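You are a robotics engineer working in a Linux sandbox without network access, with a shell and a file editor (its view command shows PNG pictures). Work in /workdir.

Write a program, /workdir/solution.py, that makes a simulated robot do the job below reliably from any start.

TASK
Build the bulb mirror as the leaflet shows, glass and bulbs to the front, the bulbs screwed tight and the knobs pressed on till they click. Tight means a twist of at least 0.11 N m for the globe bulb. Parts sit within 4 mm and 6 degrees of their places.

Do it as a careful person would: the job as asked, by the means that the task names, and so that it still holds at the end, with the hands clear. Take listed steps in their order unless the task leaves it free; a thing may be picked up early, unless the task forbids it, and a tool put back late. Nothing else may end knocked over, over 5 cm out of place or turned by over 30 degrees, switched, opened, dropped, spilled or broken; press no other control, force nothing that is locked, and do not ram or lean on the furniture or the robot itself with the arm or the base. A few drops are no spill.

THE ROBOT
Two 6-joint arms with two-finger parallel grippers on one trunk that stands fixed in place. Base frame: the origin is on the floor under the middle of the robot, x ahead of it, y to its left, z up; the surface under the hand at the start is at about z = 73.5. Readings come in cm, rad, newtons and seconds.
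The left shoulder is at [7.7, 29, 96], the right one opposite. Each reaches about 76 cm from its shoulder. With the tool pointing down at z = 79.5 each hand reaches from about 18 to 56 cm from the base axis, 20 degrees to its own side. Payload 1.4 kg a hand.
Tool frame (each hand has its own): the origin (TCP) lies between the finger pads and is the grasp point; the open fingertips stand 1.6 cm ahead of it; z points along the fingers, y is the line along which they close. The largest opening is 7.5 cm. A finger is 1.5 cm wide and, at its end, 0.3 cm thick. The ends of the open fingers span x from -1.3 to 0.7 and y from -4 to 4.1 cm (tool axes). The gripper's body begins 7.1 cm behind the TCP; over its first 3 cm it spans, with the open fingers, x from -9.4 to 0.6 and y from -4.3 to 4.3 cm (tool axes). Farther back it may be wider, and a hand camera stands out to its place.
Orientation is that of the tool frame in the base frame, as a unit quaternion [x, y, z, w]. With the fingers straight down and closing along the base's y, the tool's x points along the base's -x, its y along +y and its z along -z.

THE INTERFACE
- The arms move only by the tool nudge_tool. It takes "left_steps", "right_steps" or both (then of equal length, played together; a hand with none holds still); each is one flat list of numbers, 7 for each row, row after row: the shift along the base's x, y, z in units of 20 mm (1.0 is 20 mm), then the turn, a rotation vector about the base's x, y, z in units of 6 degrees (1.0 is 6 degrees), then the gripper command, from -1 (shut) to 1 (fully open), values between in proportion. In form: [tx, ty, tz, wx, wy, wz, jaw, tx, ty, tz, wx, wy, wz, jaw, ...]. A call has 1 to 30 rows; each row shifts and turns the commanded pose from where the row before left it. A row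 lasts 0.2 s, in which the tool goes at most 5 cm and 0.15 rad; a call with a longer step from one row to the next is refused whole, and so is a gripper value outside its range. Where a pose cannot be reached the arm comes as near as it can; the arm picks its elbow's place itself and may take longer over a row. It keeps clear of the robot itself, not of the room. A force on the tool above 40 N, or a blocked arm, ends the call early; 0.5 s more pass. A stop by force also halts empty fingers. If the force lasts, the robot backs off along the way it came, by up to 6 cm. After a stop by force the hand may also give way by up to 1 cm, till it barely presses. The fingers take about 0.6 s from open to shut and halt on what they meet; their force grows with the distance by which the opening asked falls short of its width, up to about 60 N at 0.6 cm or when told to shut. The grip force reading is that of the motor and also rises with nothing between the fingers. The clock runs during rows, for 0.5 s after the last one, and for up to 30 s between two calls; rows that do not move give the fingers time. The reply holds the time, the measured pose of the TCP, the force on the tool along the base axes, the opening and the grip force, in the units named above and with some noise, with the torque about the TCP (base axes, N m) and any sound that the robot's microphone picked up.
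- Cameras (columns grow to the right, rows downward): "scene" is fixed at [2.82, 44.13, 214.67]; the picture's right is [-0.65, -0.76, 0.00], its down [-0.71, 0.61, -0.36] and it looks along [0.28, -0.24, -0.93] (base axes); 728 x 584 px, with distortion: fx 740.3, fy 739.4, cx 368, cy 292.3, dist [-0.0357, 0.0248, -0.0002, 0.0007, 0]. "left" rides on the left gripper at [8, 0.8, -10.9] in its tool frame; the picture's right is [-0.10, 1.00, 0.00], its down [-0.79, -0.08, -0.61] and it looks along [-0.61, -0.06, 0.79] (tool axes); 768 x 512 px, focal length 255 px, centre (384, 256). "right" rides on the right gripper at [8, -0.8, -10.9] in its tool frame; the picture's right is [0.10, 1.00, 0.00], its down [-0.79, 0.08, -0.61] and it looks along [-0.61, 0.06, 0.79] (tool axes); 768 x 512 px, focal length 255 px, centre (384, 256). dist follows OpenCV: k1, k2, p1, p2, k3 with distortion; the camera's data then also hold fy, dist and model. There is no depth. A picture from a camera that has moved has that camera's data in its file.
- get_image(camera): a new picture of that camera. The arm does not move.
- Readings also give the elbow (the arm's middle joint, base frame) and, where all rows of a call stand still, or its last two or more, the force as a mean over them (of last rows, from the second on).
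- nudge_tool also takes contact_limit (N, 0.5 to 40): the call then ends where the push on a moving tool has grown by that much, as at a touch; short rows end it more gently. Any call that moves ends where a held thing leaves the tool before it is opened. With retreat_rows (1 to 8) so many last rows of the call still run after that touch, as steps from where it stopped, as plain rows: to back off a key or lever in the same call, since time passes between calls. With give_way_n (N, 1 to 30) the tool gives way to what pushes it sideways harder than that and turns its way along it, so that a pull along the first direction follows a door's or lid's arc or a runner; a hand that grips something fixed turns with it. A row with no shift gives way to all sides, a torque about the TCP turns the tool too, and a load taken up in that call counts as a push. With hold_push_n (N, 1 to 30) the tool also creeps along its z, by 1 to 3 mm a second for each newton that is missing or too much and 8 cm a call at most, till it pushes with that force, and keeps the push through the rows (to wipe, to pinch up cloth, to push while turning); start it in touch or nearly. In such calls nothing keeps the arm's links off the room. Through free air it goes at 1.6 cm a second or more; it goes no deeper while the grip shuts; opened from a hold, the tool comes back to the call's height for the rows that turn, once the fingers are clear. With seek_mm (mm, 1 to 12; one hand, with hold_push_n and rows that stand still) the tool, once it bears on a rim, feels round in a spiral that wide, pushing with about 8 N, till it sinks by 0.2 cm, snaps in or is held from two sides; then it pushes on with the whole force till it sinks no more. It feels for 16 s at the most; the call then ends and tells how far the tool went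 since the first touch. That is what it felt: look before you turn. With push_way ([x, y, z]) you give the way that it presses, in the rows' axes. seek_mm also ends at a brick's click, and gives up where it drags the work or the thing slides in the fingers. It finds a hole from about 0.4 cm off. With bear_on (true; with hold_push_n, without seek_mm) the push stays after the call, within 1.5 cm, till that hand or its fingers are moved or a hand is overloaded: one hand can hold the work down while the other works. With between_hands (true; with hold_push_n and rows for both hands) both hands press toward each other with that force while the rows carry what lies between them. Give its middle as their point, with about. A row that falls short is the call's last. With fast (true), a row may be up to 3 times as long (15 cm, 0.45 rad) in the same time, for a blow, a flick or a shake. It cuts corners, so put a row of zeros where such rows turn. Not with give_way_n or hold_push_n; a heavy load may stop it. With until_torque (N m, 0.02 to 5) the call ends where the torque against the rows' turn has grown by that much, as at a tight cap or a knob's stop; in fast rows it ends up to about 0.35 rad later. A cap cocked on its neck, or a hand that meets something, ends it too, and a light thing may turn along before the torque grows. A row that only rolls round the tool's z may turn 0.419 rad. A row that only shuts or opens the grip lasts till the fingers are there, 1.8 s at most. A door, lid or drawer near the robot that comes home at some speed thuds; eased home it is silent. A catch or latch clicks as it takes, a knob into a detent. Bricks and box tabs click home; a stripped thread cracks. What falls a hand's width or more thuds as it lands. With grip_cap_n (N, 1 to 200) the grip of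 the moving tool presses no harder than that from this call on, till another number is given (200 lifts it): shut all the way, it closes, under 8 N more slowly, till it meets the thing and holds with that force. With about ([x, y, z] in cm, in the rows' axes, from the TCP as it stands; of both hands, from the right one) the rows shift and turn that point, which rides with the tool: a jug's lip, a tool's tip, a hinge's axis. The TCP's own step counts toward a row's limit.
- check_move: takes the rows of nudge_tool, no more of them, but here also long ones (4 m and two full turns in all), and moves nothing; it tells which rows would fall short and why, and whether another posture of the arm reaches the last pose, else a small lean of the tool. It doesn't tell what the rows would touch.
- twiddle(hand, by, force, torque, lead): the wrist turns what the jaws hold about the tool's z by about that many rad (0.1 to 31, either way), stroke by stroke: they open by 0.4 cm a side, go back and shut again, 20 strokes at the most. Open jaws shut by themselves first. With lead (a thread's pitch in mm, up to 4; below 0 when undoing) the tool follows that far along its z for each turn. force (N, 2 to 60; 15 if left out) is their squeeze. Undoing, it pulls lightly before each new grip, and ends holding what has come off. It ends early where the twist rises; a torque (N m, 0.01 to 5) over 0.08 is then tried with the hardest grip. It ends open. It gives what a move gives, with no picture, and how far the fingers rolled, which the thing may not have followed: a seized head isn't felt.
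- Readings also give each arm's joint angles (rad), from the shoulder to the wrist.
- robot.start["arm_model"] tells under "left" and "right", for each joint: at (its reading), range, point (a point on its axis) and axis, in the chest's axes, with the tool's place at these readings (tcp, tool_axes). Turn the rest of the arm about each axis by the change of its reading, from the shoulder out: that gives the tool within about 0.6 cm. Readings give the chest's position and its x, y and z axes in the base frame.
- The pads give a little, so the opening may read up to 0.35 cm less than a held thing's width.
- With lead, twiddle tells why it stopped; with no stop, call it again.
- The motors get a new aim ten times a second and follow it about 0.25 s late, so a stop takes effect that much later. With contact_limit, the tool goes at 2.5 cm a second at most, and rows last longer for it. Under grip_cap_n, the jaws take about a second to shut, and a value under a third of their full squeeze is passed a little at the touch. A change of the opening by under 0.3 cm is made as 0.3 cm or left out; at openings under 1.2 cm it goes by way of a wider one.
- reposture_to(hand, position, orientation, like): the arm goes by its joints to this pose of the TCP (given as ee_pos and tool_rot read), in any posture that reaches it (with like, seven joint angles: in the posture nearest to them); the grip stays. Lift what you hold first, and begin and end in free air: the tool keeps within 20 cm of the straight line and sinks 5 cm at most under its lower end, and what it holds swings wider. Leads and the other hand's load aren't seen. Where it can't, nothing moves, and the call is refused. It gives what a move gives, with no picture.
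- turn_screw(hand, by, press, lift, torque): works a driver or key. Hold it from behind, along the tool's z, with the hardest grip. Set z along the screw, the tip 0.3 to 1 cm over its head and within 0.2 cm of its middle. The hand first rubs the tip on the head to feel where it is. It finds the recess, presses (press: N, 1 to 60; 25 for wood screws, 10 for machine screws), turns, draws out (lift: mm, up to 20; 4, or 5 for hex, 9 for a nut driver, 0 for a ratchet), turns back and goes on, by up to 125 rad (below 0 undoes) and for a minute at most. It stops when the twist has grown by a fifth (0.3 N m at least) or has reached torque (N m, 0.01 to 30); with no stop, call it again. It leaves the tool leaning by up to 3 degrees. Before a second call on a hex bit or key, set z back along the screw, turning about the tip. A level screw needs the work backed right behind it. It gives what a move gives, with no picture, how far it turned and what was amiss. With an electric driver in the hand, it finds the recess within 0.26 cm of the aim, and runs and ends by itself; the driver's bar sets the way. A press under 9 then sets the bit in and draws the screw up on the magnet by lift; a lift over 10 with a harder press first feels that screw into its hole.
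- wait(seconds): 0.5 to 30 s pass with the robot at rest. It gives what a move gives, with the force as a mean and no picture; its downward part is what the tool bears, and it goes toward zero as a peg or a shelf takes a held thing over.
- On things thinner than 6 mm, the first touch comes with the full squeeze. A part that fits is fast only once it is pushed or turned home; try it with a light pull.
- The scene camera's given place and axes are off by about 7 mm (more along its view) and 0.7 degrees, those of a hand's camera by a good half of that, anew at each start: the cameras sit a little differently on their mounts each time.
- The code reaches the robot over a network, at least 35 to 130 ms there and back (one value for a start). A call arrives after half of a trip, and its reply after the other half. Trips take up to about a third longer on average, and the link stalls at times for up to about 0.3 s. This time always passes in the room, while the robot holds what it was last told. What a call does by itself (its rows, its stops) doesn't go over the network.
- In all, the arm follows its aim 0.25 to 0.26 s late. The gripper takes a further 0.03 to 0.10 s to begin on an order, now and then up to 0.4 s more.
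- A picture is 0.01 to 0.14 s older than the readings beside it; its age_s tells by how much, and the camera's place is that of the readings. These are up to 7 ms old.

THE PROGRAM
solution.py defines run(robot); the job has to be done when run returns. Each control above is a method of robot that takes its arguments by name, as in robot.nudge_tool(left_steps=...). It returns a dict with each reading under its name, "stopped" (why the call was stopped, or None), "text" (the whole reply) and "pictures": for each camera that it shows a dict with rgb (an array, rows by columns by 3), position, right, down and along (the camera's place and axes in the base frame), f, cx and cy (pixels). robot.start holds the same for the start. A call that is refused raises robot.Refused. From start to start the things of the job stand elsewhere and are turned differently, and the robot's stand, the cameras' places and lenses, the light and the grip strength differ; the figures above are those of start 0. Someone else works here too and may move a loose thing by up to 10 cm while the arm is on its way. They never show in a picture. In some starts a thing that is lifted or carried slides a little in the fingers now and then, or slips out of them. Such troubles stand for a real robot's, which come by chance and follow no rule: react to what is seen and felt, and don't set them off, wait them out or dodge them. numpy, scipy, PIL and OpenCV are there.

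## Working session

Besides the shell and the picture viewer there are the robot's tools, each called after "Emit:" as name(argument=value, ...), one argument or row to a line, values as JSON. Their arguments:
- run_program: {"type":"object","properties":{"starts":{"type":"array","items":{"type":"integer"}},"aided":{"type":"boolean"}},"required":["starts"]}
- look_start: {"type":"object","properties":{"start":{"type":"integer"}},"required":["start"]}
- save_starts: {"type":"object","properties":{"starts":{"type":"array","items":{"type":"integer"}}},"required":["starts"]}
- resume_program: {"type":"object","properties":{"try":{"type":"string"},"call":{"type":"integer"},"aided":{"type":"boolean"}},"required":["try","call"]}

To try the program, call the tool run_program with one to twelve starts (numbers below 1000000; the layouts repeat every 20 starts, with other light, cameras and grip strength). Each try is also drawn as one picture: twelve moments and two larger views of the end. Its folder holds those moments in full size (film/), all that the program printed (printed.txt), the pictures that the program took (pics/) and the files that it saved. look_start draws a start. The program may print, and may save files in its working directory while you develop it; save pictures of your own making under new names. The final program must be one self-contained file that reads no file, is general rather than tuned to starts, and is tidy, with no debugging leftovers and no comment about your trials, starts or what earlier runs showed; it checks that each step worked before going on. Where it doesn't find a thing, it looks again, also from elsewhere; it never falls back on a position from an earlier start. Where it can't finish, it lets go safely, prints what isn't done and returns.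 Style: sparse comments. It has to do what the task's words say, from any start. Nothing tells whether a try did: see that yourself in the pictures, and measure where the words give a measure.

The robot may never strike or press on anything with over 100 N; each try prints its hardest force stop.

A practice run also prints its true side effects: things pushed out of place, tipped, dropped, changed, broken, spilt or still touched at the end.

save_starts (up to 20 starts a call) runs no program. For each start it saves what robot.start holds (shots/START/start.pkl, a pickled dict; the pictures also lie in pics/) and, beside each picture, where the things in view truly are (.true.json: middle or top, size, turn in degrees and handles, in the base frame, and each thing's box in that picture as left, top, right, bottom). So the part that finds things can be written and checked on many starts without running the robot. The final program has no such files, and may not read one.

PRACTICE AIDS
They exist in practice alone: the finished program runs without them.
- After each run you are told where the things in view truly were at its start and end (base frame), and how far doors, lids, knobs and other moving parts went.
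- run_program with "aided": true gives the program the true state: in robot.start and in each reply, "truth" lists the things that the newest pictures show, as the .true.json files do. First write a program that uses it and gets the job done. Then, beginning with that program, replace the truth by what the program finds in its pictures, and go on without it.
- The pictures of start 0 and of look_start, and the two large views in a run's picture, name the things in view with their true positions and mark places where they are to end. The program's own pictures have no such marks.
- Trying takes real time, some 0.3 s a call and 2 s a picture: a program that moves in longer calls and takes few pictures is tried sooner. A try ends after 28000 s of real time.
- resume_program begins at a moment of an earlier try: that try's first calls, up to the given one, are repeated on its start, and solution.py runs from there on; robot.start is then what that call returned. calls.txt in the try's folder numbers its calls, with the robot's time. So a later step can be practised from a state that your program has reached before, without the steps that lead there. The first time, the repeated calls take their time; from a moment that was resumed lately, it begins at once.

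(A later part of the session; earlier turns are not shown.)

```bash
cd /workdir; cat src/h_plan.py src/i_hands.py
```

```text
# ---------------------------------------------------------------- planning

FOOTPRINT = np.c_[np.stack(grid(np.linspace(-13.5, 13.5, 15), np.linspace(-5, 5, 6), [1.6]), 1), np.full(90, 1.3)]


def best_sequence(values, trips, tolls):
    """The column for each row that gives the most value less the cost of the trips, beginning at column 0."""
    total, choices = values[-1], []
    for row, toll in zip(values[-2::-1], tolls[::-1]):
        onward = total - toll * trips
        total = row + onward.max(1)
        choices.append(onward.argmax(1))
    plan = [(total - trips[0]).argmax()]
    for choice in choices[::-1]:
        plan.append(choice[plan[-1]])
    return plan


class Planner(Finder):
    """Chooses hands, grasps and where the mirror stands."""

    def __init__(self, robot):
        super().__init__(robot)
        self.seats, self.front_edge, self.middle, self.homes, self.flaws = mirror_seats(), None, None, {}, []

    def group(self, thing):
        return [t for t in self.belief.things if t.known and thing in (t, t.parent)]

    def mirror(self):
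        return self.group(self.base)

    def free_arms(self):
        return [arm for arm in self.belief.arms if not self.held(arm)]

    def seat_pose(self, seat):
        """Where a seat truly is, given how the parts that carry it stand."""
        hosts = [host.thing.pose() @ inv(host.local) for host in seat.hosts] or [self.base.pose()]
        if len(hosts) == 1:
            return hosts[0] @ seat.local
        keys = apply(seat.local, seat.how.keys + Z * seat.how.stroke)
        a, b = apply(hosts[1], keys[0]), apply(hosts[0], keys[1])
        return move((a + b) / 2) @ rz(heading(b - a)) @ move(-keys.mean(0)) @ seat.local

    def rate_seat(self, arm, seat, stand=None, grasp=None):
        """Ease of each twin and grasp at a seat, with the earlier seats filled."""
        stand = self.base.pose() if stand is None else stand
        before = self.seats[:self.seats.index(seat)]
        gone = self.loose(*{s.kind for s in before if not s.done} - {seat.kind}) + [seat.thing]
        mirror = np.vstack([self.base.boxes(EYE)] + [s.boxes() for s in before])
        boxes = np.vstack([self.obstacles(arm, gone + self.mirror(), other_arm=False), shifted(stand, mirror)])
        poses, wanted = (seat.poses, seat.free) if grasp is None else (seat.approach(grasp[None]), True)
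        return comfort(self, arm, stand @ poses, boxes, seat.how.width + 0.8, wanted=wanted)

    def offset(self, tray):
        return norm(difference(tray.pose(), self.homes[tray])[:2]) if tray in self.homes else 0

    def pulls(self, thing):
        """The distances by which the tray of a large part can be drawn toward the robot."""
        tray = thing.parent
        if tray is None or thing.kind in SMALL:
            return [0]
        most = min(10.5 - self.offset(tray), tray.pose()[0, 3] - 38)
        return np.linspace(0, most, int(most / 3.6) + 2) if most > 1.5 else [0]

    def supply_costs(self, thing, ignore=(), pull=None):
        """For each arm, what it costs to get a part into each grasp."""
        if pull is None:
            each = [self.supply_costs(thing, ignore, pull) for pull in self.pulls(thing)]
            return {arm: np.min([costs[arm] for costs in each], 0) for arm in self.belief.arms}
        how, carrier, costs = HANDLING[thing.kind], thing.parent or thing, {}
        home = carrier.local
        carrier.local = home @ move(0, -pull, 0)
        ease = {arm: rate_picks(self, arm, thing, ignore=ignore).max(0) for arm in self.belief.arms}
        carrier.local = home
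        direct = {arm: np.where(ease[arm] > 0, np.maximum(1.4 - ease[arm], 0) / 2, 20) for arm in ease}
        for arm in self.belief.arms:
            if thing.kind in SMALL or thing.kind == 'rail':
                regrasp = 1.0 + direct[arm].min() if thing.kind != 'rail' else 20
            else:
                regrasp = np.where(how.pairings(), (2.3 + 0.2 * how.costs + direct[self.other(arm)])[:, None], 20).min(0)
            costs[arm] = np.minimum(direct[arm], regrasp) + (0.4 + pull / 40) * (pull > 0)
        return costs

    def supplies(self, seats):
        """The supply costs for each of the coming seats, with the easiest parts used first."""
        costs, gone = [], []
        for kind, group in itertools.groupby(seats, lambda seat: seat.kind):
            parts, count = self.loose(kind), len(list(group))
            each = sorted((self.supply_costs(thing, gone) for thing in parts),
                          key=lambda cost: sum(c.mean() for c in cost.values()))
            costs += (each + [{arm: np.zeros(1) for arm in self.belief.arms}] * count)[:count]
            gone += parts
        return costs

    def stands(self, ignore):
        """Poses of the base on the free table between the trays."""
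        x, y, yaw = grid(self.front_edge + np.arange(6, 34, 2), self.middle + np.arange(-10, 11, 2),
                         np.arange(-60, 61, 10))
        T = move(x, y, TABLE) @ rz(yaw - 90)
        parts = [t.boxes() for t in self.loose('post', 'rail')] + [TRUNK]
        return T[self.fits(T, ignore, 0.8) & (room_for(T, FOOTPRINT, np.vstack(parts)) > 2.8)]

    def leeway(self, T, ignore=()):
        """Free space round the base at each of the poses T."""
        boxes = [self.obstacles(None, [*self.mirror(), *ignore], other_arm=False)[1:], TRUNK]
        boxes += [tray.boxes(home) for tray, home in self.homes.items()]
        return np.minimum(room_for(T, FOOTPRINT, np.vstack(boxes)), T[..., 0, 3] - self.front_edge - 4.5)

    def fits(self, T, ignore, berth):
        return self.leeway(T, ignore) > berth

    def presentable(self, T):
        """Whether the mirror may be left there: facing the robot, and all on the table."""
        return (abs(heading(T[:, :3, 1])) < 36) & (placed(T, FOOTPRINT)[..., 0].min(-1) > self.front_edge - 0.5)

    def reach_merits(self, seat, supply, T):
        """How well a seat is served at each stand, going by the arms' reach alone."""
        best = np.full(len(T), -9.0)
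        for arm in self.belief.arms:
            free = seat.free & (supply[arm] < 5)
            poses = (inv(arm.root) @ T)[:, None, None] @ seat.poses[free]
            cramped = ((poses @ inv(FLANGE))[..., :3, 3] < (23, 99, 92)).all(-1)
            room = joint_room(inverse(arm.side, poses) - arm.errors[0]) - 2 - 99 * cramped
            ease = np.full((len(T),) + free.shape, -9.0)
            ease[:, free] = ease_of(room.min(-1))
            best = np.maximum(best, (seat.merit(ease.swapaxes(0, 1))[0] - supply[arm]).max(1))
        return best

    def choose_stand(self, seats):
        """Plans where the base stands for each coming seat; gives the way to the first stand and the seats it serves."""
        small, here = self.loose(*SMALL), self.base.pose()
        T = np.concatenate([[here], self.stands(small)])
        supplies, merits = self.supplies(seats), np.ones((len(seats), len(T)))
        for row, seat, supply in zip(merits, seats, supplies):
            if seat.kind not in ('knob', 'finial'):
                allowed = np.flatnonzero(self.presentable(T) | (seat.kind != 'bulb'))
                row[:] = -9
                for part in np.array_split(allowed, len(allowed) // 100 + 1):
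                    row[part] = self.reach_merits(seat, supply, T[part])
        apart = cdist(T[:, :2, 3], T[:, :2, 3]) / 30 + cdist(T[:, :2, 0], T[:, :2, 0]) / 3
        trips = (1.4 + apart + 0.7 * ~self.fits(T, [], 0.8)) * (1 - np.eye(len(T)))
        checked = merits < -2
        for attempt in range(60):
            values = np.where(merits > -2, merits + (0.1 + attempt / 100) * checked, -30)
            plan = best_sequence(values, trips, [1.3 + 2 * (a.kind == b.kind) for a, b in zip(seats, seats[1:])])
            count = np.argmax(np.r_[np.diff(plan) != 0, True]) + 1
            fresh = [(i, k) for i, k in enumerate(plan[:count if attempt > 15 else None]) if not checked[i, k]]
            for i, k in fresh:
                merit = max((seats[i].merit(self.rate_seat(arm, seats[i], T[k]))[0] - supplies[i][arm]).max()
                            for arm in self.belief.arms)
                checked[i, k], merits[i, k] = True, min(merit + 1.5, 1) if seats[i].kind in ('knob', 'finial') else merit
            if not fresh and merits[0, plan[0]] > -2:
                way = self.drag_way(T[plan[0]], small) if plan[0] else T[:1]
                if way is not None:
                    return way, seats[:count]
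                trips[0, plan[0]] = 99
        raise NoPlan(f'there is no place for the mirror from which a {seats[0].kind} can be fitted')

    def drag_way(self, goal, ignore):
        """Close poses along which the base can slide to a goal, or None."""
        start, rng = level(self.base.pose()), self.belief.rng
        yaw = wrap(heading(goal[:3, 0]) - heading(start[:3, 0]))
        best = None
        for attempt in range(60):
            centres = [start[:3, 3], goal[:3, 3]]
            shares = [0, 1]
            if attempt:
                via = np.r_[max(goal[0, 3] + rng.normal(0, 4), self.front_edge + 6), self.middle + rng.normal(0, 2), TABLE]
                centres[1:1], shares[1:1] = [via, via], [rng.random() * 0.3, 1 - rng.random() * 0.3]
            knots = np.c_[centres, np.array(shares) * yaw / 4]
            knots = np.vstack([knots[:1]] + [subdivide(a, b, 0.7)[1:] for a, b in zip(knots, knots[1:])])
            way = move(knots[:, :3]) @ rz(heading(start[:3, 0]) + knots[:, 3] * 4)
            if self.fits(way[2:], ignore, 0.1).all():
                cost = len(way) + 30 * (not self.fits(way[2:], [], 0.1).all()) \
                    + 20 * (not self.fits(way[4:], ignore, 0.7).all() if len(way) > 4 else 0)
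                if best is None or cost < best[0]:
                    best = cost, way
                if cost == len(way) and not attempt:
                    break

    def choose_handle(self, thing, way, handles, costs, opening, berth=0.0):
        """The arm and the tool pose on the base or tray that follow a way farthest, and how many poses that is."""
        riders = np.vstack([t.boxes(EYE if t is thing else t.local) for t in self.group(thing)])
        riders = np.delete(riders, 0 if thing is self.base else 2, 0) + np.r_[np.zeros(15), berth]
        poses, options = stack(handles, handles @ move(0, 0, -4)), []
        for arm in self.free_arms():
            boxes = self.obstacles(arm, self.group(thing), other_arm=False)
            count, least, going = np.zeros(len(handles), int), np.full(len(handles), 9.0), True
            for i in sorted({*range(0, len(way), 3), len(way) - 1}):
                near = np.vstack([boxes, shifted(way[i], riders)])
                ease = comfort(self, arm, way[i] @ poses, near, opening, wanted=going)
                going = ease > 0
                count[going], least[going] = i + 1, np.minimum(least, ease)[going]
            score = count / len(way) * 8 + least * (count > 0) - costs
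            options.append((score.max(), arm, handles[score.argmax()], count[score.argmax()]))
        return max(options, key=lambda option: option[0])[1:]

    def rate_push(self, start, k, length=None):
        """Arm, tool pose just off the base and the number of strides for which push k is possible."""
        way = start @ PUSH_ARCS[k, :length]
        way = way[:1 + np.argmin(np.r_[self.fits(way[1:], [], min(self.leeway(start) - 0.1, 0.6)), False])]
        handles, costs = fingertip_handles()
        arm, handle, count = self.choose_handle(self.base, way, PUSH_PLACES[k] @ STANDOFF @ handles, costs, 0, 1.3)
        return arm, handle, max(count - 1, 0)

    def plan_push(self, goal):
        """Index and length of the first of two pushes that bring the base nearest to a goal; None if none gains."""
        start, ends = level(self.base.pose()), PUSH_ARCS[:, 1:]
        rest, strides = planar(inv(start @ ends) @ goal), np.arange(ends.shape[1]) + 1
        effort = 1.1 + strides / 30 + 9 * (strides < 3)
        second = cdist(rest.reshape(-1, 3), planar(ends).reshape(-1, 3)).reshape(ends.shape[:2] * 2) + effort
        costs = np.minimum(second, norm(rest)[..., None, None]) + effort[:, None, None]
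        tried = set()
        for attempt in range(150):
            k, i, m, j = np.unravel_index(costs.argmin(), costs.shape)
            if costs[k, i, m, j] > norm(planar(inv(start) @ goal)):
                break
            if k not in tried:
                tried.add(k)
                costs[k, self.rate_push(start, k)[2]:] = 99
                continue
            last = second[k, i, m, j] >= norm(rest[k, i]) or attempt > 90
            count = j + 1 if last else self.rate_push(start @ ends[k, i], m)[2]
            if count > j:
                return k, i + 2
            near = slice(max(i - 4, 0), i + 5)
            costs[k, near, m, count:] += 5
        return None

    def tray_pull(self, thing, arm, merit):
        """How far a part's tray has to come forward for the part to be gripped well."""
        return max(self.pulls(thing), key=lambda pull: (merit - self.supply_costs(thing, pull=pull)[arm]).max())

    def choose_part(self, seat):
        """The part and the arm for a seat, with the merit of each grasp there; None where nothing serves."""
        merits = {arm: seat.merit(self.rate_seat(arm, seat))[0] for arm in self.belief.arms}
        options = []
        for thing in self.loose(seat.kind):
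            for arm, costs in self.supply_costs(thing).items():
                options.append(((merits[arm] - costs).max(), thing, arm, merits[arm]))
        best = max(options, key=lambda option: option[0], default=[-9])
        return best[1:] if best[0] > -2 else None

    def plan_handover(self, thing, arm, merit, gives):
        """The giver's grasp, this hand's grasp and the pose in which a part changes hands."""
        how, giver, rng = HANDLING[thing.kind], self.other(arm), self.belief.rng
        boxes = np.vstack([self.obstacles(arm, [thing], other_arm=False), TRUNK])
        pairs = np.argwhere(how.pairings() & (gives > -6)[:, None] & (merit > -2))
        count = 2500
        for i, j in pairs[np.argsort(-gives[pairs[:, 0]] - merit[pairs[:, 1]])][:80]:
            tilt = 14 if thing.kind == 'pane' else 60
            T = move(rng.uniform((27, -20, 86), (52, 25, 104), (count, 3))) @ rz(rng.uniform(0, 360, count)) \
                @ rx(rng.normal(0, tilt, count)) @ ry(rng.normal(0, tilt, count)) @ move(-centre_of(thing))
            q = [hand.solve(T[:, None] @ G @ move(0, 0, [0, -4])) for hand, G in zip((giver, arm), how.grasps[[i, j]])]
            room = np.minimum(joint_room(q[0]).min(1), joint_room(q[1]).min(1))
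            order = np.argsort(-np.minimum(room, 14) - 40 * T[:, 2, 2] * (thing.kind == 'pane'))
            for k in order[room[order] > 6][:60]:
                if room_for(T[k], thing.shape.probes, boxes) > 2.5 \
                        and self.clearance(giver, q[0][k], boxes[:-2]).min() > 1.5 \
< truncated lines 263-351 >
...or_seen(self):
        """Whether the newest picture shows the mirror, perhaps a little off its place."""
        shifts = [(self.base, spread((k, k, 0.02), (0.1, 0.1, 4 * k))) for k in (0.3, 1.1)]
        parts = [t for t in self.mirror() if t in self.view.matches and t.kind in ('base', 'post', 'rail')]
        return any(self.view.matches[t].good for t in parts) or any(self.sighted(self.view, t, shifts) for t in parts)

    def spot(self, arm, thing):
        """Looks at a thing that lies on the table or is held."""
        view = self.look(arm)
        if thing is self.base:
            return self.mirror_seen()
        if isinstance(thing.parent, Arm):
            shifts = [(thing, spread((k, 0.02, k), (1, 8 * k, 1)), EYE) for k in (0.25, 0.7)]
        else:
            movers = [t for t in (thing.parent, thing) if t and not self.sighted(view, t)]
            shifts = [(t, spread((k, k, 0.03), (0.2, 0.2, 4 * k))) for k in (0.4, 1.2) for t in movers]
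            if thing.kind == 'bulb' and thing.parent:
                shifts = [(thing, spread((0.05, 0.05, 0.1), (12, 12, 0)), thing.local @ PIVOT)] + shifts
        return self.sighted(view, thing, shifts)

    def sweep_boxes(self, arm, sweep):
        load = self.held(arm)
        return np.vstack([arm.boxes(q, 1) for q in sweep] + [load.boxes(arm.pose(q) @ load.local) for q in sweep if load])

    def watch(self, arm, points, sweep=(), near=(13, 28), rate=None):
        """Brings the arm's camera to bear on points, clear of the other arm's coming poses (joint readings)."""
        boxes = np.vstack([self.obstacles(arm)] + ([self.sweep_boxes(self.other(arm), sweep)] if len(sweep) else []))
        q, seen, eye = vantages(self, arm, points, boxes, self.obstacles(arm, sight=True), near)
        if not len(q) or seen.max() == 0:
            return False
        sight = eye - points.mean(0)
        score = 3 * seen / seen.max() - norm(sight) / 12 - abs(q - arm.q).max(1) / 4 + (rate(unit(sight)) if rate else 0)
        for k in np.argsort(-score)[:3]:
            try:
                self.go(arm, q[k])
                return True
            except Blocked:
                continue
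        return False

    def park(self, arm):
        self.go(arm, tool((27, 42 * arm.side, 104), 20 * arm.side, 15))

    def make_way(self, arm, sweep):
        """Takes an idle arm out of the space that the other one is about to use."""
        if self.clearance(arm, arm.q, self.sweep_boxes(self.other(arm), sweep))[0] < 2.5 and not self.held(arm):
            self.park(arm)

    def travel(self, arm, T):
        """Moves a hand through free space, with the idle one out of its way."""
        if not joint_room(arm.solve(T)) > 1.5:
            raise Blocked(f'a place lies out of the {arm.name} arm\'s reach')
        self.make_way(self.other(arm), subdivide(arm.q, arm.solve(T), 15 * DEG)[1:])
        try:
            self.go(arm, T)
        except Blocked:
            if self.held(self.other(arm)):
                raise
            self.park(self.other(arm))
            self.go(arm, T)

    def close_in(self, arm, thing, grasp, opening):
        """Brings the open fingers round a thing, looking on the way."""
        self.grip(arm, opening)
        self.travel(arm, thing.pose() @ grasp @ move(0, 0, -4))
        for back in (4, 2.4):
            expected = thing.pose() @ grasp
            if not self.spot(arm, thing) and back == 4:
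                raise Lost(thing)
            change = norm(difference(thing.pose() @ grasp, expected) * (1, 1, 1, 6, 6, 6))
            if change > 0.6:
                (self.travel if change > 1.5 and back == 4 else self.step)(arm, thing.pose() @ grasp @ move(0, 0, -back))
            self.step(arm, thing.pose() @ grasp @ move(0, 0, -2.4 * (back == 4)))
        if norm(difference(thing.pose() @ grasp, arm.pose())[:3]) > 0.15:
            self.step(arm, thing.pose() @ grasp)

    def clasp(self, arm, thing, width):
        """Shuts the fingers on a part."""
        if not max(width - 0.5, 0.08) < self.grip(arm, 0, grip_cap_n=GRIP[thing.kind]) < width + 0.35:
            self.let_go(arm, max(width, arm.gap))
            raise Lost(thing)
        local = centred(inv(arm.pose()) @ thing.pose(), thing)
        self.belief.put(thing, arm, local, spread((0.12, 0.04, 0.12), (0.6, 2, 0.6)), EYE)

    def seize(self, arm, thing, index):
        how = HANDLING[thing.kind]
        self.close_in(arm, thing, how.grasps[index], how.widths[index] + SPARE[thing.kind])
        self.note('grasp', arm, thing, thing.pose() @ how.grasps[index])
        self.clasp(arm, thing, how.widths[index])

    def pick(self, arm, thing, index):
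        for bulb in self.loose('bulb') * (thing.kind == 'bulb'):
            self.belief.loosen(bulb, spread((0.05, 0.05, 0.1), (8, 8, 0)), bulb.local @ PIVOT)
        self.belief.respin(thing, HANDLING[thing.kind].twins[rate_picks(self, arm, thing)[:, index].argmax()])
        self.seize(arm, thing, index)
        thing.origin = thing.pose()
        arm.anchor()
        self.line(arm, move(Z * LIFT) @ arm.pose(), 0.8)
        self.spot(arm, thing)

    def let_go(self, arm, width, back=3.5):
        self.grip(arm, width + 0.9)
        arm.anchor()
        self.line(arm, arm.pose() @ move(0, 0, -back), 1.0)
        self.step_clear(arm, 0.7)

    def step_clear(self, arm, berth):
        """Draws an empty hand up or back until nothing is near it or between its fingers."""
        up, back = np.array([(0, 0), (0, 1.5), (1.5, 0), (0, 3), (3, 0), (2, 2), (0, 5), (5, 0), (4, 4), (8, 2)]).T
        ends = move(up[:, None] * Z) @ arm.pose() @ move(0, 0, -back)
        q, boxes = arm.solve(ends), self.obstacles(arm)
        free = np.minimum(self.clearance(arm, q, boxes, 0), self.clearance(arm, q, boxes))
        passing = self.clearance(arm, (q + arm.q) / 2, boxes)
        best = np.where(passing >= min(passing[0], 1) - 0.1, np.minimum(free, berth), -9).argmax()
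        if free[best] > free[0] + 0.2:
            arm.anchor()
            self.line(arm, ends[best])

    def hand_over(self, arm, thing, merit):
        """The other hand fetches a part and passes it to this one; gives this hand's grasp."""
        how, giver = HANDLING[thing.kind], self.other(arm)
        i, j, meeting = self.plan_handover(thing, arm, merit, rate_picks(self, giver, thing).max(0) - how.costs)
        self.pick(giver, thing, i)
        self.travel(giver, meeting @ inv(thing.local))
        self.spot(giver, thing)
        self.seize(arm, thing, j)
        self.let_go(giver, how.widths[i], 4)
        self.spot(arm, thing)
        return j

    def put_down(self, arm, thing, pose):
        """Lowers a part until it stands, and lets go."""
        self.travel(arm, move(Z * 2.5) @ pose @ inv(thing.local))
        self.spot(arm, thing)
        self.step(arm, move(Z * 0.9) @ pose @ inv(thing.local))
        arm.brace()
        rest = arm.force[2]
        for height in np.arange(0.5, -0.9, -0.3):
            self.step(arm, move(Z * height) @ pose @ inv(thing.local))
            if arm.force[2] - rest > 2.5:
                break
        self.relax(arm)
        self.belief.put(thing, None, move(*thing.pose()[:2, 3], pose[2, 3]) @ frame(pose[:3, :3], np.zeros(3)),
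                        spread((0.4, 0.4, 0.05), (0.3, 0.3, 2)))
        self.let_go(arm, arm.gap + 0.2)

    def relay(self, arm, thing, merit=None, avoid=()):
        carries = rate_picks(self, arm, thing).max(0) - HANDLING[thing.kind].costs
        index, pose = self.plan_relay(thing, arm, carries, merit, avoid)
        self.pick(arm, thing, index)
        self.put_down(arm, thing, pose)

    def fetch(self, arm, thing, merit):
        """Gets a part into a grasp of merit; gives that grasp's index."""
        for _ in range(3):
            ease = rate_picks(self, arm, thing).max(0)
            score = merit + np.where(ease > 0, ease / 2, -20)
            if score.max() > (max(merit.max() - 0.5, -2) if thing.kind in SMALL else -2):
                break
            if thing.kind not in SMALL:
                return self.hand_over(arm, thing, merit)
            try:
                self.relay(arm, thing, merit)
            except NoPlan:
                break
        if score.max() < -2:
            raise NoPlan(f'the {thing.kind} cannot be gripped as it has to be')
        self.pick(arm, thing, score.argmax())
        return score.argmax()

    def look_over(self, arm, thing, near=(16, 28)):
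        """Takes a good look at a thing from somewhere else."""
        probes = thing.shape.probes
        points = apply(thing.pose(), probes[:: len(probes) // 20 + 1, :3])
        self.watch(arm, np.vstack([points + Z * (0.3 + probes[0, 3]), around(move(points.mean(0)), 2.5, [1.5])]),
                   near=near, rate=lambda u: u[:, 2] + 0.3 * self.belief.rng.normal(size=len(u)))
        return self.spot(arm, thing)

    def haul(self, arm, thing, way):
        """Slides what the hand grips along the table, making up for the arm's give; tells whether the grip held."""
        arm.brace()
        hold, rest, width = inv(thing.pose()) @ arm.pose(), arm.force[2], arm.gap
        for poses in np.array_split(way, len(way) // 5 + 1) + [way[-1:]] * 4:
            left = difference(way[-1], thing.pose())
            if norm(left[:2]) < 0.35 and abs(left[5]) < 1.5 * DEG or norm(arm.force) > 24:
                break
            lift = move(Z * np.clip((arm.force[2] - rest + 1) / 25, -0.15, 0.3))
            arm.anchor()
            moved = self.trace(arm, lift @ poses @ inv(level(thing.pose())) @ arm.pose(), 1.2)
            self.note('haul', left, arm.force, arm.torque, arm.gap)
            if arm.gap < width / 2:
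                return False
            thing.local = level(arm.pose() @ inv(hold))
            if not moved:
                break
        self.relax(arm)
        thing.local = level(arm.pose() @ inv(hold))
        return True

    def unsettle(self, arm, thing, shift, degrees):
        """Takes the base or a tray to be only about where the hand has slid it."""
        self.belief.put(thing, None, thing.local, spread((0, 0, 0.05), 0.2))
        self.belief.loosen(thing, spread((shift, shift, 0), (0, 0, degrees)), move(arm.pose()[:3, 3]))

    def drag(self, thing, way):
        """Slides the bare base or a tray along the table, as far along the way as one grip allows."""
        handles, width = (wall_handles(), 2.25) if thing is self.base else (rim_handles(), 0.5)
        arm, handle, count = self.choose_handle(thing, way, *handles, width + 1.2)
        if count < min(4, len(way)):
            raise NoPlan(f'no hand can move the {thing.kind}')
        self.note('drag', arm.name, count, len(way))
        self.make_way(self.other(arm), arm.solve(way[:count:4] @ handle))
        self.close_in(arm, thing, handle, width + 1.3)
        if not max(width - 0.55, 0.05) < self.grip(arm, 0, grip_cap_n=55) < width + 0.45:
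            self.let_go(arm, width + 0.3)
            raise Lost(thing)
        doubt = 1 if self.haul(arm, thing, way[1:count]) else 3
        self.unsettle(arm, thing, 0.5 * doubt, 4 * doubt)
        self.let_go(arm, width + 0.3, 4)
        if not self.spot(arm, thing) and not self.look_over(arm, thing, (22, 32)):
            raise Lost(thing)

    def shove(self, k, length):
        """Pushes the base, with what stands on it, low down with the shut fingertips."""
        arm, handle, count = self.rate_push(level(self.base.pose()), k, length)
        self.note('shove', arm.name, PUSH_PLACES[k][:2, 3], k % 3, count)
        self.make_way(self.other(arm), arm.solve(self.base.pose() @ PUSH_ARCS[k, :count + 1:3] @ handle))
        self.close_in(arm, self.base, handle, 0)
        way = level(self.base.pose()) @ PUSH_ARCS[k, :count + 1]
        poses, tip = way @ PUSH_PLACES[k] @ move(0.4, 0, 0) @ inv(PUSH_PLACES[k] @ STANDOFF) @ handle, (-0.3, 0, 1.6)
        arm.brace()
        rest = arm.force[2]
        for part in np.array_split(poses, count // 5 + 1) + [poses[-1:]] * 3:
            arm.anchor()
            if abs(arm.force[2] - rest) > 4:
                rise = apply(arm.pose(), tip)[2] - apply(part[0], tip)[2] + np.clip((arm.force[2] - rest) / 25, -0.2, 0.3)
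                part = move(Z * rise) @ part
            moved = self.trace(arm, part, 1.0)
            off = norm((apply(poses, tip) - apply(arm.pose(), tip))[:, :2])
            self.note('push', off.argmin(), off.min().round(2), apply(arm.pose(), tip)[2] - TABLE, arm.force)
            if not moved or off.argmin() == count or norm(arm.force) > 30:
                break
        self.base.local = way[off.argmin()]
        self.note('guess', planar(self.base.local) * (1, 1, 3.5))
        self.unsettle(arm, self.base, 0.4 + 0.02 * count, 1.5 + 0.25 * count)
        self.relax(arm)
        aside = move(-(self.base.local @ PUSH_PLACES[k])[:3, 0]) @ arm.pose()
        self.trace(arm, np.concatenate([between(arm.pose(), aside), between(aside, aside @ move(0, 0, -3.5))]))
        self.look(arm)
        if not self.look_over(arm, self.base, (22, 32)):
            raise Lost(self.base)
        self.note('truly', planar(self.base.local) * (1, 1, 3.5))

    def miss(self, thing, goal):
        """How far a held part's leading points lie beside their way home, and how far above home."""
        keys = HANDLING[thing.kind].keys
        offsets = apply(inv(goal) @ thing.pose(), keys) - keys
        return norm(offsets[:, :2]).max(), offsets[:, 2].mean()

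    def carry_to(self, arm, thing, T, **options):
        tip = apply(thing.local, HANDLING[thing.kind].keys.mean(0))
        return self.step(arm, T @ inv(thing.local), tip, 0.25 if thing.kind in ('pane', 'rail') else 0.6, **options)

    def press(self, arm, thing, goal, light, hard=None, floor=-1.2):
        """Feeds a part home until it resists with light newtons, or with hard ones once it is nearly there;
        gives the heights and pushes on the way."""
        stroke, axis = HANDLING[thing.kind].stroke, goal()[:3, 2]
        rest, push, stiffness, felt, self.sounds = arm.force @ axis, 0, 15, [], []
        arm.brace()
        for _ in range(40):
            height = self.miss(thing, goal())[1]
            limit = hard if hard and height < stroke - 0.35 else light
            if push > limit or height < floor:
                break
            stride = 0.35 if height > stroke - 0.9 else np.clip(height - 0.5, 0.3, 2.5)
            stride = min(stride, height - floor + 0.1)
            if push > 4:
                stride = np.clip(min(limit + 2 - push, 7) / stiffness, 0.12, 0.4)
            moved = self.carry_to(arm, thing, goal() @ move(0, 0, height - stride))
            stiffness = max(15, 0.7 * stiffness, (arm.force @ axis - rest - push) / stride)
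            push = arm.force @ axis - rest
            self.note('press', arm, thing, goal(), push)
            felt.append((self.miss(thing, goal())[1], push))
            if self.heard('snap', 'click') or not moved:
                break
        return felt
```

```bash
cd /workdir; cat src/e_rig.py src/d_arm.py
```

```text
# ---------------------------------------------------------------- moving

def fixed_box(low, high, T=EYE):
    low, high = np.array(low, float), np.array(high, float)
    return np.r_[T[:3, :3].ravel(), apply(T, (low + high) / 2), (high - low) / 2, 0]


TABLE_BOX = fixed_box((-20, -150, 0), (150, 150, TABLE))
TRUNK = np.array([fixed_box((-12, -44, 60), (16.3, 44, 87.6)), fixed_box((-12, -6, 60), (0, 6, 200))])


def distance_to(points, radii, boxes, cap=4.0):
    """Least gap between spheres (poses x spheres) and boxes, for each pose."""
    R, centre, half, rounding = boxes[:, :9].reshape(-1, 3, 3), boxes[:, 9:12], boxes[:, 12:15], boxes[:, 15]
    extent = (abs(R) @ half[..., None])[..., 0] + rounding[:, None] + cap
    low, high = points.min(0) - radii[:, None], points.max(0) + radii[:, None]
    s, b = np.nonzero(((low[:, None] < centre + extent) & (high[:, None] > centre - extent)).all(2))
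    outside = abs((points[:, s] - centre[b]).swapaxes(0, 1) @ R[b]) - half[b][:, None]
    gaps = norm(np.maximum(outside, 0)) + np.minimum(outside.max(2), 0) - (rounding[b] + radii[s])[:, None]
    return gaps.min(0, initial=cap)


def shifted(T, boxes):
    return np.c_[(T[:3, :3] @ boxes[:, :9].reshape(-1, 3, 3)).reshape(-1, 9), apply(T, boxes[:, 9:12]), boxes[:, 12:]]


def placed(T, spheres):
    """Centres of spheres in each of the poses T."""
    return spheres[:, :3] @ T[..., :3, :3].swapaxes(-1, -2) + T[..., None, :3, 3]


def room_for(T, spheres, boxes):
    """Least gap between a rigid set of spheres and boxes, for each of the poses T."""
    flat = T.reshape(-1, 4, 4)
    parts = [distance_to(placed(flat[i:i + 100], spheres), spheres[:, 3], boxes) for i in range(0, len(flat), 100)]
    return np.concatenate([[], *parts]).reshape(T.shape[:-2])


def between(T0, T1, step=0.5):
    """Poses on the straight way from T0 to T1, without T0."""
    d = difference(T1, T0)
    count = int(max(norm(d[:3]) / step, norm(d[3:]) / (4 * step * DEG))) + 1
    u = np.arange(1, count + 1)[:, None] / count
    return frame(Rotation.from_rotvec(d[3:] * u).as_matrix() @ T0[:3, :3], T0[:3, 3] + d[:3] * u)


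def subdivide(a, b, step=2 * DEG):
    return np.linspace(a, b, int(abs(b - a).max() / step) + 2)


class Rig:
    """The robot's controls, on top of what is known of the arms and the things."""

    def __init__(self, robot):
        self.robot, self.belief, self.sounds, self.view = robot, Belief(), [], None
        self.left, self.right = Arm(self.belief, 'left'), Arm(self.belief, 'right')
        self.room, self.hazards = np.array([TABLE_BOX]), []
        self.fingers = self.belief.add('fingers', SHAPES['knob'])
        self.take(robot.start)
        for arm in self.belief.arms:
            arm.anchor()

    def other(self, arm):
        return self.left if arm is self.right else self.right

    def take(self, reply):
        self.reply = reply
        self.sounds += [line for line in reply.get('text', '').split('\n') if line.startswith('heard')]
        for arm in self.belief.arms:
            joints = np.delete(reply[arm.name + '_joint angles'], 2)
            arm.read(forward(arm.side, joints)[:3, :3], reply[arm.name + '_ee_pos'])
            arm.gap, arm.force = reply[arm.name + '_finger_gap'], np.array(reply[arm.name + '_force'])
            arm.torque = np.array(reply[arm.name + '_torque'])

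    def heard(self, *sounds):
        return any(sound in line for sound in sounds for line in self.sounds)

    def picture(self, arm):
        shot = self.robot.get_image(camera=arm.name)['pictures'][arm.name]
        R = Rotation.from_matrix(np.array([shot['right'], shot['down'], shot['along']]).T).as_matrix()
        T = frame(R, shot['position']) @ inv(nominal_mount(arm.side))
        arm.read(T[:3, :3], T[:3, 3])
        return View(arm, shot['rgb'])

    def look(self, arm, things=None):
        self.view = view = self.picture(arm)
        view.matches = self.belief.observe(view, things)
        return view

    def look_at_fingers(self, view):
        """Finds how the camera sits on its hand."""
        self.fingers.shape = finger_shape(view.arm.side, view.arm.gap)
        self.belief.put(self.fingers, view.arm, EYE, np.zeros(6))
        found = self.belief.observe(view, [self.fingers]).get(self.fingers)
        self.fingers.known, self.fingers.parent = False, None
        view.mask = hand_mask(view.arm.mount, view.arm.gap)
        return bool(found and found.good)

    def held(self, arm):
        return next((t for t in self.belief.things if t.known and t.parent is arm), None)

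    def obstacles(self, arm, ignore=(), other_arm=True, sight=False):
        ignore = [*ignore, arm and self.held(arm)]
        boxes = [t.boxes() for t in self.belief.things if t.known and t not in ignore]
        if other_arm:
            boxes.append(self.other(arm).blinds() if sight else self.other(arm).boxes(berth=1))
        return np.vstack([self.room] + boxes + ([] if sight else self.hazards))

    def clearance(self, arm, q, boxes, gap=None, load=None):
        """Free space round the arm and its load (thing, pose in the hand) at joint readings q."""
        q = np.reshape(q, (-1, 6))
        free = np.full(len(q), -9.0)
        valid = np.flatnonzero(joint_room(q) > 1.5)
        for part in np.array_split(valid, len(valid) // 60 + 1) if len(valid) else []:
            C = arm.frames(q[part])
            centres, radii, berth = arm.spheres(C, gap)
            radii = radii + berth
            if load:
                probes = load[0].shape.probes
                centres = np.concatenate([centres, placed(C[:, 6] @ load[1], probes)], 1)
                radii = np.r_[radii, probes[:, 3]]
            column = fixed_box((0, -5.5, -5), (0, 5.5, 7), arm.shoulder) + np.r_[np.zeros(12), 5.5, 0, 0, 0]
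            own = norm(centres[:, 12:, None] - centres[:, None, :9]) - radii[12:, None] - radii[:9] + 3
            free[part] = np.min([distance_to(centres[:, 1:], radii[1:], np.vstack([boxes, TRUNK])),
                                 distance_to(centres[:, 10:], radii[10:], column[None]),
                                 own[:, 2:].min((1, 2))], 0)
        return free

    def route(self, arm, goal, berth=1.5):
        """Corners of a free way through joint space, or None."""
        thing, boxes, start = self.held(arm), self.obstacles(arm), arm.q
        load = thing and (thing, thing.local)
        ends = self.clearance(arm, [start, goal], boxes, load=load)

        def passable(q):
            need = np.min([np.full(len(q), berth), ends[0] + 0.1 * abs(q - start).max(1) / DEG,
                           ends[1] + 0.1 * abs(q - goal).max(1) / DEG], 0)
            return self.clearance(arm, q, boxes, load=load) >= need - 0.15

        def free(a, b):
            return passable(subdivide(a, b)).all()

        if ends[1] < -1:
            return None
        if free(start, goal):
            return [start, goal]
        way = self.detour(arm, start, goal, free) or self.search(start, goal, passable)
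        if way is None:
            return None
        for _ in range(2):
            corners = np.vstack([way[:1]] + [np.linspace(a, b, 4)[1:] for a, b in zip(way, way[1:])])
            way, i = [corners[0]], 0
            while i < len(corners) - 1:
                i = next(j for j in range(len(corners) - 1, i, -1) if j == i + 1 or free(corners[i], corners[j]))
                way.append(corners[i])
            way.reverse()
        return way

    def detour(self, arm, start, goal, free):
        options = []
        for q in (start, goal):
            T = arm.pose(q)
            moved = [move(Z * up) @ T @ move(0, 0, -back) for up, back in ((5, 0), (0, 5), (10, 2), (16, 2), (4, 10))]
            options.append([q] + [v for v in arm.solve(np.array(moved)) if joint_room(v) > 2 and free(q, v)])
        for a, b in sorted(itertools.product(*options), key=lambda p: norm(p[0] - start) + norm(p[1] - goal))[1:]:
            if free(a, b):
                return [start, a, b, goal]
        return None

    def search(self, start, goal, passable):
        """Grows two random trees until they meet."""
        trees, rng = [([start], [0]), ([goal], [0])], self.belief.rng

        def extend(tree, target):
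            nodes, parents = tree
            near = int(norm((np.array(nodes) - target) * (2, 2, 2, 1, 1, 0.7)).argmin())
            steps = subdivide(nodes[near], target)
            reach = np.argmin(np.r_[passable(steps[1:]), False])
            for k in sorted({*range(8, reach, 8), reach} - {0}):
                nodes.append(steps[k])
                parents.append(near)
                near = len(nodes) - 1
            return near, reach == len(steps) - 1

        def branch(tree, k):
            return [tree[0][k]] + (branch(tree, tree[1][k]) if k else [])

        for attempt in range(500):
            one, two = trees[::1 - 2 * (attempt % 2)]
            middle = start + (goal - start) * rng.random()
            target = middle + rng.normal(size=6) * rng.uniform(0.1, 0.8) + rng.random() * np.r_[0, -0.5, np.zeros(4)]
            i, _ = extend(one, np.clip(target, LOW + 0.05, HIGH - 0.05))
            j, met = extend(two, one[0][i])
            if met:
                way = branch(one, i)[::-1] + branch(two, j)[1:]
                return way[::-1] if attempt % 2 else way
        return None

    def send(self, arm, path, **options):
        """Plays one row for each joint position; gives False where the robot stopped short."""
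        rows = []
        arm.age(abs(np.diff([arm.goal, *path], axis=0)).max(1).sum())
        for q in path:
            arm.way = np.clip(arm.way + (q - arm.goal) / (0.1 * DEG), -1, 1)
            aim = q + arm.play * arm.way
            step = difference(forward(arm.side, aim), forward(arm.side, arm.aim))
            parts = int(max(norm(step[:3]) / 4.9, norm(step[3:]) / 0.148)) + 1
            rows += [[*step[:3] / 2 / parts, *step[3:] / (6 * DEG) / parts, arm.jaw]] * parts
            arm.goal, arm.aim = q, aim
        for part in np.array_split(rows, (len(rows) + 29) // 30):
            self.take(self.robot.nudge_tool(**{arm.name + '_steps': part.ravel().tolist()}, **options))
            if self.reply['stopped'] or 'out of reach' in self.reply['text']:
                arm.brace()
                return False
        return True

    def follow(self, arm, way, speed=3.2, rest=1, **options):
        """Runs along close joint positions with at most speed cm in a row, easing in and out."""
        way = np.vstack([arm.goal, way])
        T = forward(arm.side, way)
        turns = norm((T[1:, :3, :3] - T[:-1, :3, :3]).reshape(-1, 9)) / np.sqrt(2)
        cost = np.max([norm(np.diff(T[:, :3, 3], axis=0)), turns * 28, abs(np.diff(way, axis=0)).max(1) * 25], 0)
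        length = np.r_[0, np.cumsum(cost + 1e-9)]
        for count in itertools.count(1):
            k = np.arange(1, count + 1)
            steps = np.minimum(1, np.minimum(k * 0.4, (count + 1 - k) * 0.3 + 0.05))
            if steps.sum() * speed >= length[-1]:
                break
        marks = np.r_[np.cumsum(steps) / steps.sum(), np.ones(rest)] * length[-1]
        return self.send(arm, np.stack([np.interp(marks, length, q) for q in way.T], 1), **options)

    def go(self, arm, goal, speed=3.2):
        """Moves through free space to joint readings or to a tool pose."""
        goal = arm.solve(goal) if goal.ndim == 2 else goal
        for berth in (1.5, 1.5, 0.8, 0.4):
            arm.anchor()
            way = self.route(arm, goal, berth)
            if way is None:
                continue
            path = np.vstack([subdivide(a, b)[1:] for a, b in zip(way, way[1:])])
            if self.follow(arm, path, speed):
                return
            if self.reply['stopped']:
                self.follow(arm, path[norm(path - arm.q).argmin()::-1][:5], 1.0)
                raise Bumped(f'the {arm.name} arm has met something')
        raise Blocked(f'the {arm.name} arm found no way')

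    def trace(self, arm, poses, speed=1.0, **options):
        """Moves the tool through close poses, on from where it was last told to be."""
        way = arm.solve(np.concatenate([[arm.pose(arm.goal)], poses]))
        if not joint_room(way[1:]).min() > 0.3:
            raise Blocked(f'a move lies out of the {arm.name} arm\'s reach')
        return self.follow(arm, way[1:], speed, **options)

    def line(self, arm, T, speed=1.0, **options):
        return self.trace(arm, between(arm.pose(arm.goal), T), speed, **options)

    def step(self, arm, T, point=(0, 0, 0), slack=0.5, speed=0.7):
        """A short, exact move of a point of the hand; the sticky wrist isn't reversed for less than slack degrees."""
        arm.anchor()
        goal, aim = arm.solve(T), apply(T, point)
        if not joint_room(goal) > 0.3:
            raise Blocked(f'a move lies out of the {arm.name} arm\'s reach')
        lazy = (abs(goal - arm.q) < slack * DEG) & ((goal - arm.q) * arm.way < 0) & (np.arange(6) > 2)
        goal = np.where(lazy, arm.q, goal)
        J = joint_twists(arm.side, arm.frames())[:, :3]
        goal[:3] += np.linalg.solve(J[:3] + np.cross(J[3:].T, aim).T, aim - apply(arm.pose(goal), point))
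        return self.follow(arm, subdivide(arm.q, goal)[1:], speed)

    def relax(self, arm):
        """Takes back the push that has built up since the arm was braced."""
        arm.anchor()
        self.follow(arm, subdivide(arm.goal, arm.goal - 0.85 * arm.lead)[1:], 1.0)
        arm.brace()

    def grip(self, arm, gap, **options):
        arm.jaw = float(np.clip(gap / 3.75 - 1, -1, 1))
        self.send(arm, [arm.goal], **options)
        return arm.gap


# ---------------------------------------------------------------- arms

PLAY = np.array([[0.04, 0.18, 0.11, 0.6, 0.52, 0.5], [0, 0.006, 0.004, 0.02, 0, 0]]) * DEG
SLACK = np.array([0.06, 0.06, 0.08, 0.15, 0.15, 0.18]) * DEG
SAG = np.array([0, 0.012, 0.035, 0.02, 0, 0]) * DEG


class Arm:
    """Readings and the estimated true geometry of one arm."""

    def __init__(self, belief, name):
        self.name, self.side, self.belief = name, 1 if name == 'left' else -1, belief
        self.errors = np.array([np.zeros(6), np.zeros(6), SAG, np.zeros(6)])
        self.root, self.mount = EYE, nominal_mount(self.side)
        self.shoulder = move(6, 30 * self.side, 90)
        self.q = self.goal = self.aim = self.play = self.force = self.torque = self.cached = None
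        self.way, self.lead, self.gap, self.jaw = np.zeros(6), np.zeros(6), 7.5, 1.0
        self.sigma = np.r_[np.array([1, 1.5, 2, 3, 2.2, 2.2]) * DEG, SLACK, SAG * 0.8, np.full(6, 0.08 * DEG),
                           spread((0.9, 0.6, 0.5), 0.45), spread(0.27, 0.25)]
        belief.enrol(self, self.sigma)
        belief.arms.append(self)

    def read(self, R, position):
        self.q, self.cached = inverse(self.side, frame(R, position)), None

    def anchor(self):
        """Takes the arm to be resting where it was told to, so that the next rows cancel its lag."""
        self.play = PLAY[0] + PLAY[1] * levers(chain(self.side, self.q))
        if self.goal is not None:
            self.lead = self.lead + self.goal - self.q
        self.goal, self.aim = self.q, self.q + self.play * self.way

    def brace(self):
        """From here on, what the arm falls short by is taken to be a push on something."""
        self.anchor()
        self.lead = np.zeros(6)

    def error(self, q):
        offset, slack, sag, backlash = self.errors
        return offset + slack + sag * levers(chain(self.side, q)) + backlash * self.way

    def frames(self, q=None):
        if q is not None:
            return self.root @ chain(self.side, q + self.error(q))
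        if self.cached is None:
            self.cached = self.frames(self.q)
        return self.cached

    def pose(self, q=None):
        return self.frames(q)[..., 6, :, :]

    def camera(self):
        return self.pose() @ self.mount

    def solve(self, T):
        """Readings at which the tool truly is at T."""
        true = inverse(self.side, inv(self.root) @ T)
        return true - self.error(true - self.errors[0])

    def jacobian(self, size):
        J = joint_twists(self.side, self.frames())
        H = np.zeros((6, size))
        H[:, self.slot][:, :30] = np.hstack([J, J, J * levers(chain(self.side, self.q)), J * self.way,
                                            adjoint(self.root @ self.shoulder)])
        return H

    def camera_jacobian(self, size):
        H = self.jacobian(size)
        H[:, self.slot][:, 30:] = adjoint(self.camera())
        return H

    def correct(self, d):
        self.errors = self.errors + d[:24].reshape(4, 6)
        self.root = self.root @ self.shoulder @ exp6(d[24:30]) @ inv(self.shoulder)
        self.mount, self.cached = self.mount @ exp6(d[30:]), None

    def age(self, travel):
        """What the model doesn't explain changes as the arm travels."""
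        keep, P = np.exp(-(travel + 0.3 * DEG) / (25 * DEG)), self.belief.P
        slack = slice(self.slot.start + 6, self.slot.start + 12)
        self.errors[1] *= keep
        P[slack] *= keep
        P[:, slack] *= keep
        P[slack, slack] += np.diag((1 - keep ** 2) * SLACK ** 2)
        self.cached = None

    def spheres(self, C, gap=None):
        table = arm_spheres(self.gap if gap is None else gap)
        T = C[..., table[:, 0].astype(int), :, :]
        return (T[..., :3, :3] @ table[:, 1:4, None])[..., 0] + T[..., :3, 3], table[:, 4], table[:, 5]

    def blinds(self):
        """The arm as something that hides things; each finger is a few thin plates."""
        plates = [move(-0.3, 0, -1), move(-2.15, 0, -1.5) @ ry(34), move(-2.4, 0, -4.4)]
        halves = [(1.0, 0.25, 2.6), (1.0, 0.3, 3.0), (3.1, 0.6, 2.0)]
        fingers = [fixed_box(-np.array(half), half, self.pose() @ move(0, sign * (self.gap / 2 + half[1]), 0) @ plate)
                   for plate, half in zip(plates, halves) for sign in (-1, 1)]
        return np.vstack([self.boxes(), fingers])

    def boxes(self, q=None, berth=0):
        """The arm as an obstacle; the robot itself wants a wide berth between the arms' links."""
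        centres, radii, _ = self.spheres(self.frames(q))
        radii = radii + berth * np.array([0, 3.4, 3.4, 2.2, 1.5, 0, 0.5])[arm_spheres(0)[:, 0].astype(int)] * (radii > 1.5)
        return np.c_[np.tile(np.eye(3).ravel(), (len(radii), 1)), centres, 0 * centres, radii]
```

```bash
cd /workdir; sed -n 258,286p src/h_plan.py; sed -n 1,66p src/i_hands.py; cat dev/common.py dev/xf.py
```

```text
            room = np.minimum(joint_room(q[0]).min(1), joint_room(q[1]).min(1))
            order = np.argsort(-np.minimum(room, 14) - 40 * T[:, 2, 2] * (thing.kind == 'pane'))
            for k in order[room[order] > 6][:60]:
                if room_for(T[k], thing.shape.probes, boxes) > 2.5 \
                        and self.clearance(giver, q[0][k], boxes[:-2]).min() > 1.5 \
                        and self.clearance(arm, q[1][k], boxes[:-2]).min() > 1.5 \
                        and self.clearance(arm, q[1][k], giver.boxes(q[0][k, 0], 1), how.width + 2).min() > 0.4:
                    return i, j, T[k]
        raise NoPlan(f'the {thing.kind} cannot be passed from hand to hand')

    def plan_relay(self, thing, arm, carries, merit=None, avoid=()):
        """A grasp with which to move a small part, and a free spot from which a grasp of merit can take it."""
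        how, rng, count = HANDLING[thing.kind], self.belief.rng, 600
        boxes = np.vstack([self.obstacles(arm, [thing], other_arm=False), TRUNK, *avoid])
        spots = np.c_[self.front_edge + rng.uniform(3, 34, count), self.middle + arm.side * rng.uniform(-12, 46, count),
                      np.full(count, TABLE)]
        spots[:, 2] = self.floor_at(spots)
        free = room_for(move(spots), np.array([[0, 0, 1.5, 1.2]]), boxes[boxes[:, 11] + boxes[:, 14] > TABLE + 1])
        spots = spots[free > 2]
        options = []
        for spot in spots[np.argsort(norm(spots - thing.pose()[:3, 3]))][::max(1, len(spots) // 24)]:
            there = rate_picks(self, arm, thing, move(spot))
            carry = carries + there.max(0)
            score = carry.max() + (0 if merit is None else (there.max(0) + merit).max())
            options.append((score - 0.025 * len(options), carry.argmax(), move(spot) @ how.twins[there[:, carry.argmax()].argmax()]))
        best = max(options, key=lambda option: option[0], default=[-9])
        if best[0] < -2:
            raise NoPlan(f'there is no free spot for the {thing.kind}')
        return best[1:]


# ---------------------------------------------------------------- looking, picking and moving things

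class Lost(Failed):
    """A thing is not where it was believed to be."""

    def __init__(self, thing, dropped=False):
        super().__init__(f'the {thing.kind} ' + ('has slipped from the fingers' if dropped else 'is not where it was'))
        self.thing, self.dropped = thing, dropped


GRIP = {'post': 55, 'rail': 55, 'pane': 55, 'bulb': 20, 'knob': 55, 'finial': 25}


def centred(local, thing):
    """A part's pose in the hand once the pads have squared it up."""
    axes = local[:3, :3]
    k = abs(axes[1]).argmax()
    if thing.kind not in SMALL:
        twist = np.cross(axes[:, k] * np.sign(axes[1, k]), Y)
    else:
        twist = np.zeros(3) if thing.kind == 'bulb' else np.cross(axes[:, 2], unit(axes[:, 2] * (1, 0, 1)))
    local = exp6(np.r_[0, 0, 0, twist]) @ local
    return move(-Y * apply(local, centre_of(thing))[1]) @ local


def around(T, radius, heights):
    angle, z = grid(np.arange(8) * np.pi / 4, heights)
    return apply(T, np.c_[radius * np.cos(angle), radius * np.sin(angle), z])


class Hands(Planner):
    """Skills of the two hands."""

    def note(self, *words):
        pass

    def send(self, arm, path, **options):
        through = super().send(arm, path, **options)
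        for hand in self.belief.arms:
            thing = self.held(hand)
            if thing and hand.gap < max(HANDLING[thing.kind].widths.min() - 0.7, 0.08):
                self.belief.put(thing, None, thing.pose(), spread(3, 30))
                raise Lost(thing, dropped=True)
        return through

    def sighted(self, view, thing, shifts=()):
        """Whether a thing shows in a picture, if need be after allowing for shifts (what, how much, about where)."""
        found = view.matches.get(thing)
        for shift in shifts:
            if found is None or found.good:
                break
            before = self.belief.P.copy()
            self.belief.loosen(*shift)
            found = self.belief.match(view, thing)
            if found and found.good and found.score > 0.5:
                self.belief.update(*found.measurement)
                view.matches.update(self.belief.observe(view))
            else:
                self.belief.P = before
            found = view.matches.get(thing)
        return bool(found and found.good)

    def mirror_seen(self):
        """Whether the newest picture shows the mirror, perhaps a little off its place."""

class Dev(Builder):
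    def look(s,arm,things=None):
        v=super().look(arm,things); snap(s,v)
        print('  look',s.robot.calls,arm.name[0],brief(v.matches))
        return v
    def find(s,v,t):
        ok=super().find(v,t)
        if ok: print('  found',t.kind,t.pose()[:3,3],heading(t.pose()[:3,0]).round())
        return ok
    def note(s,tag,*w):
        if tag in('lined up','fetched','done','surveyed'): return checkpoint(s,tag)
        if tag=='overview': return snap(s,w[0])
        if tag=='trouble':
            s.troubles=getattr(s,'troubles',0)+1
            if s.troubles>getattr(s,'most',9): raise Hopeless('dev: too many troubles')
            import traceback; return print('TROUBLE',s.robot.calls,repr(w[0]),' < '.join(f.name for f in traceback.extract_tb(w[0].__traceback__)[:0:-1]))
        if len(w)<3 or not isinstance(w[1],Thing): return print(tag.upper() if tag in('seat','stand') else tag,*w)
        arm,thing,goal=w[:3]
        if tag=='grasp': d=log6(inv(goal)@arm.pose()); return print(tag,thing.kind,s.robot.calls,d[:3],d[3:]/DEG)
        d=log6(inv(goal)@thing.pose()); key=HANDLING[thing.kind].keys[0]; R=goal[:3,:3]
        sd=np.sqrt(np.diag(R.T@s.belief.doubt(thing,s.base,apply(thing.pose(),key))@R))
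        print(tag,s.robot.calls,'d',d[:3],(d[3:]/DEG).round(1),'sd',(sd*10).round(1),'F',arm.force@R,'gap',arm.gap,*['%.1f'%v for v in w[3:]])
def guarded(f):
    def run(robot):
        try: f(robot)
        except Exception:
            import traceback; print(traceback.format_exc()[-900:])
    return run
LIMIT=2700
@guarded
def run(robot):
    s=Dev(Spy(robot)); s.build(); s.stand_down(); print('DONE',[x.kind for x in s.seats if not x.done],s.flaws,s.reply['time_s'],round(time.time()-s.robot.t0))
```

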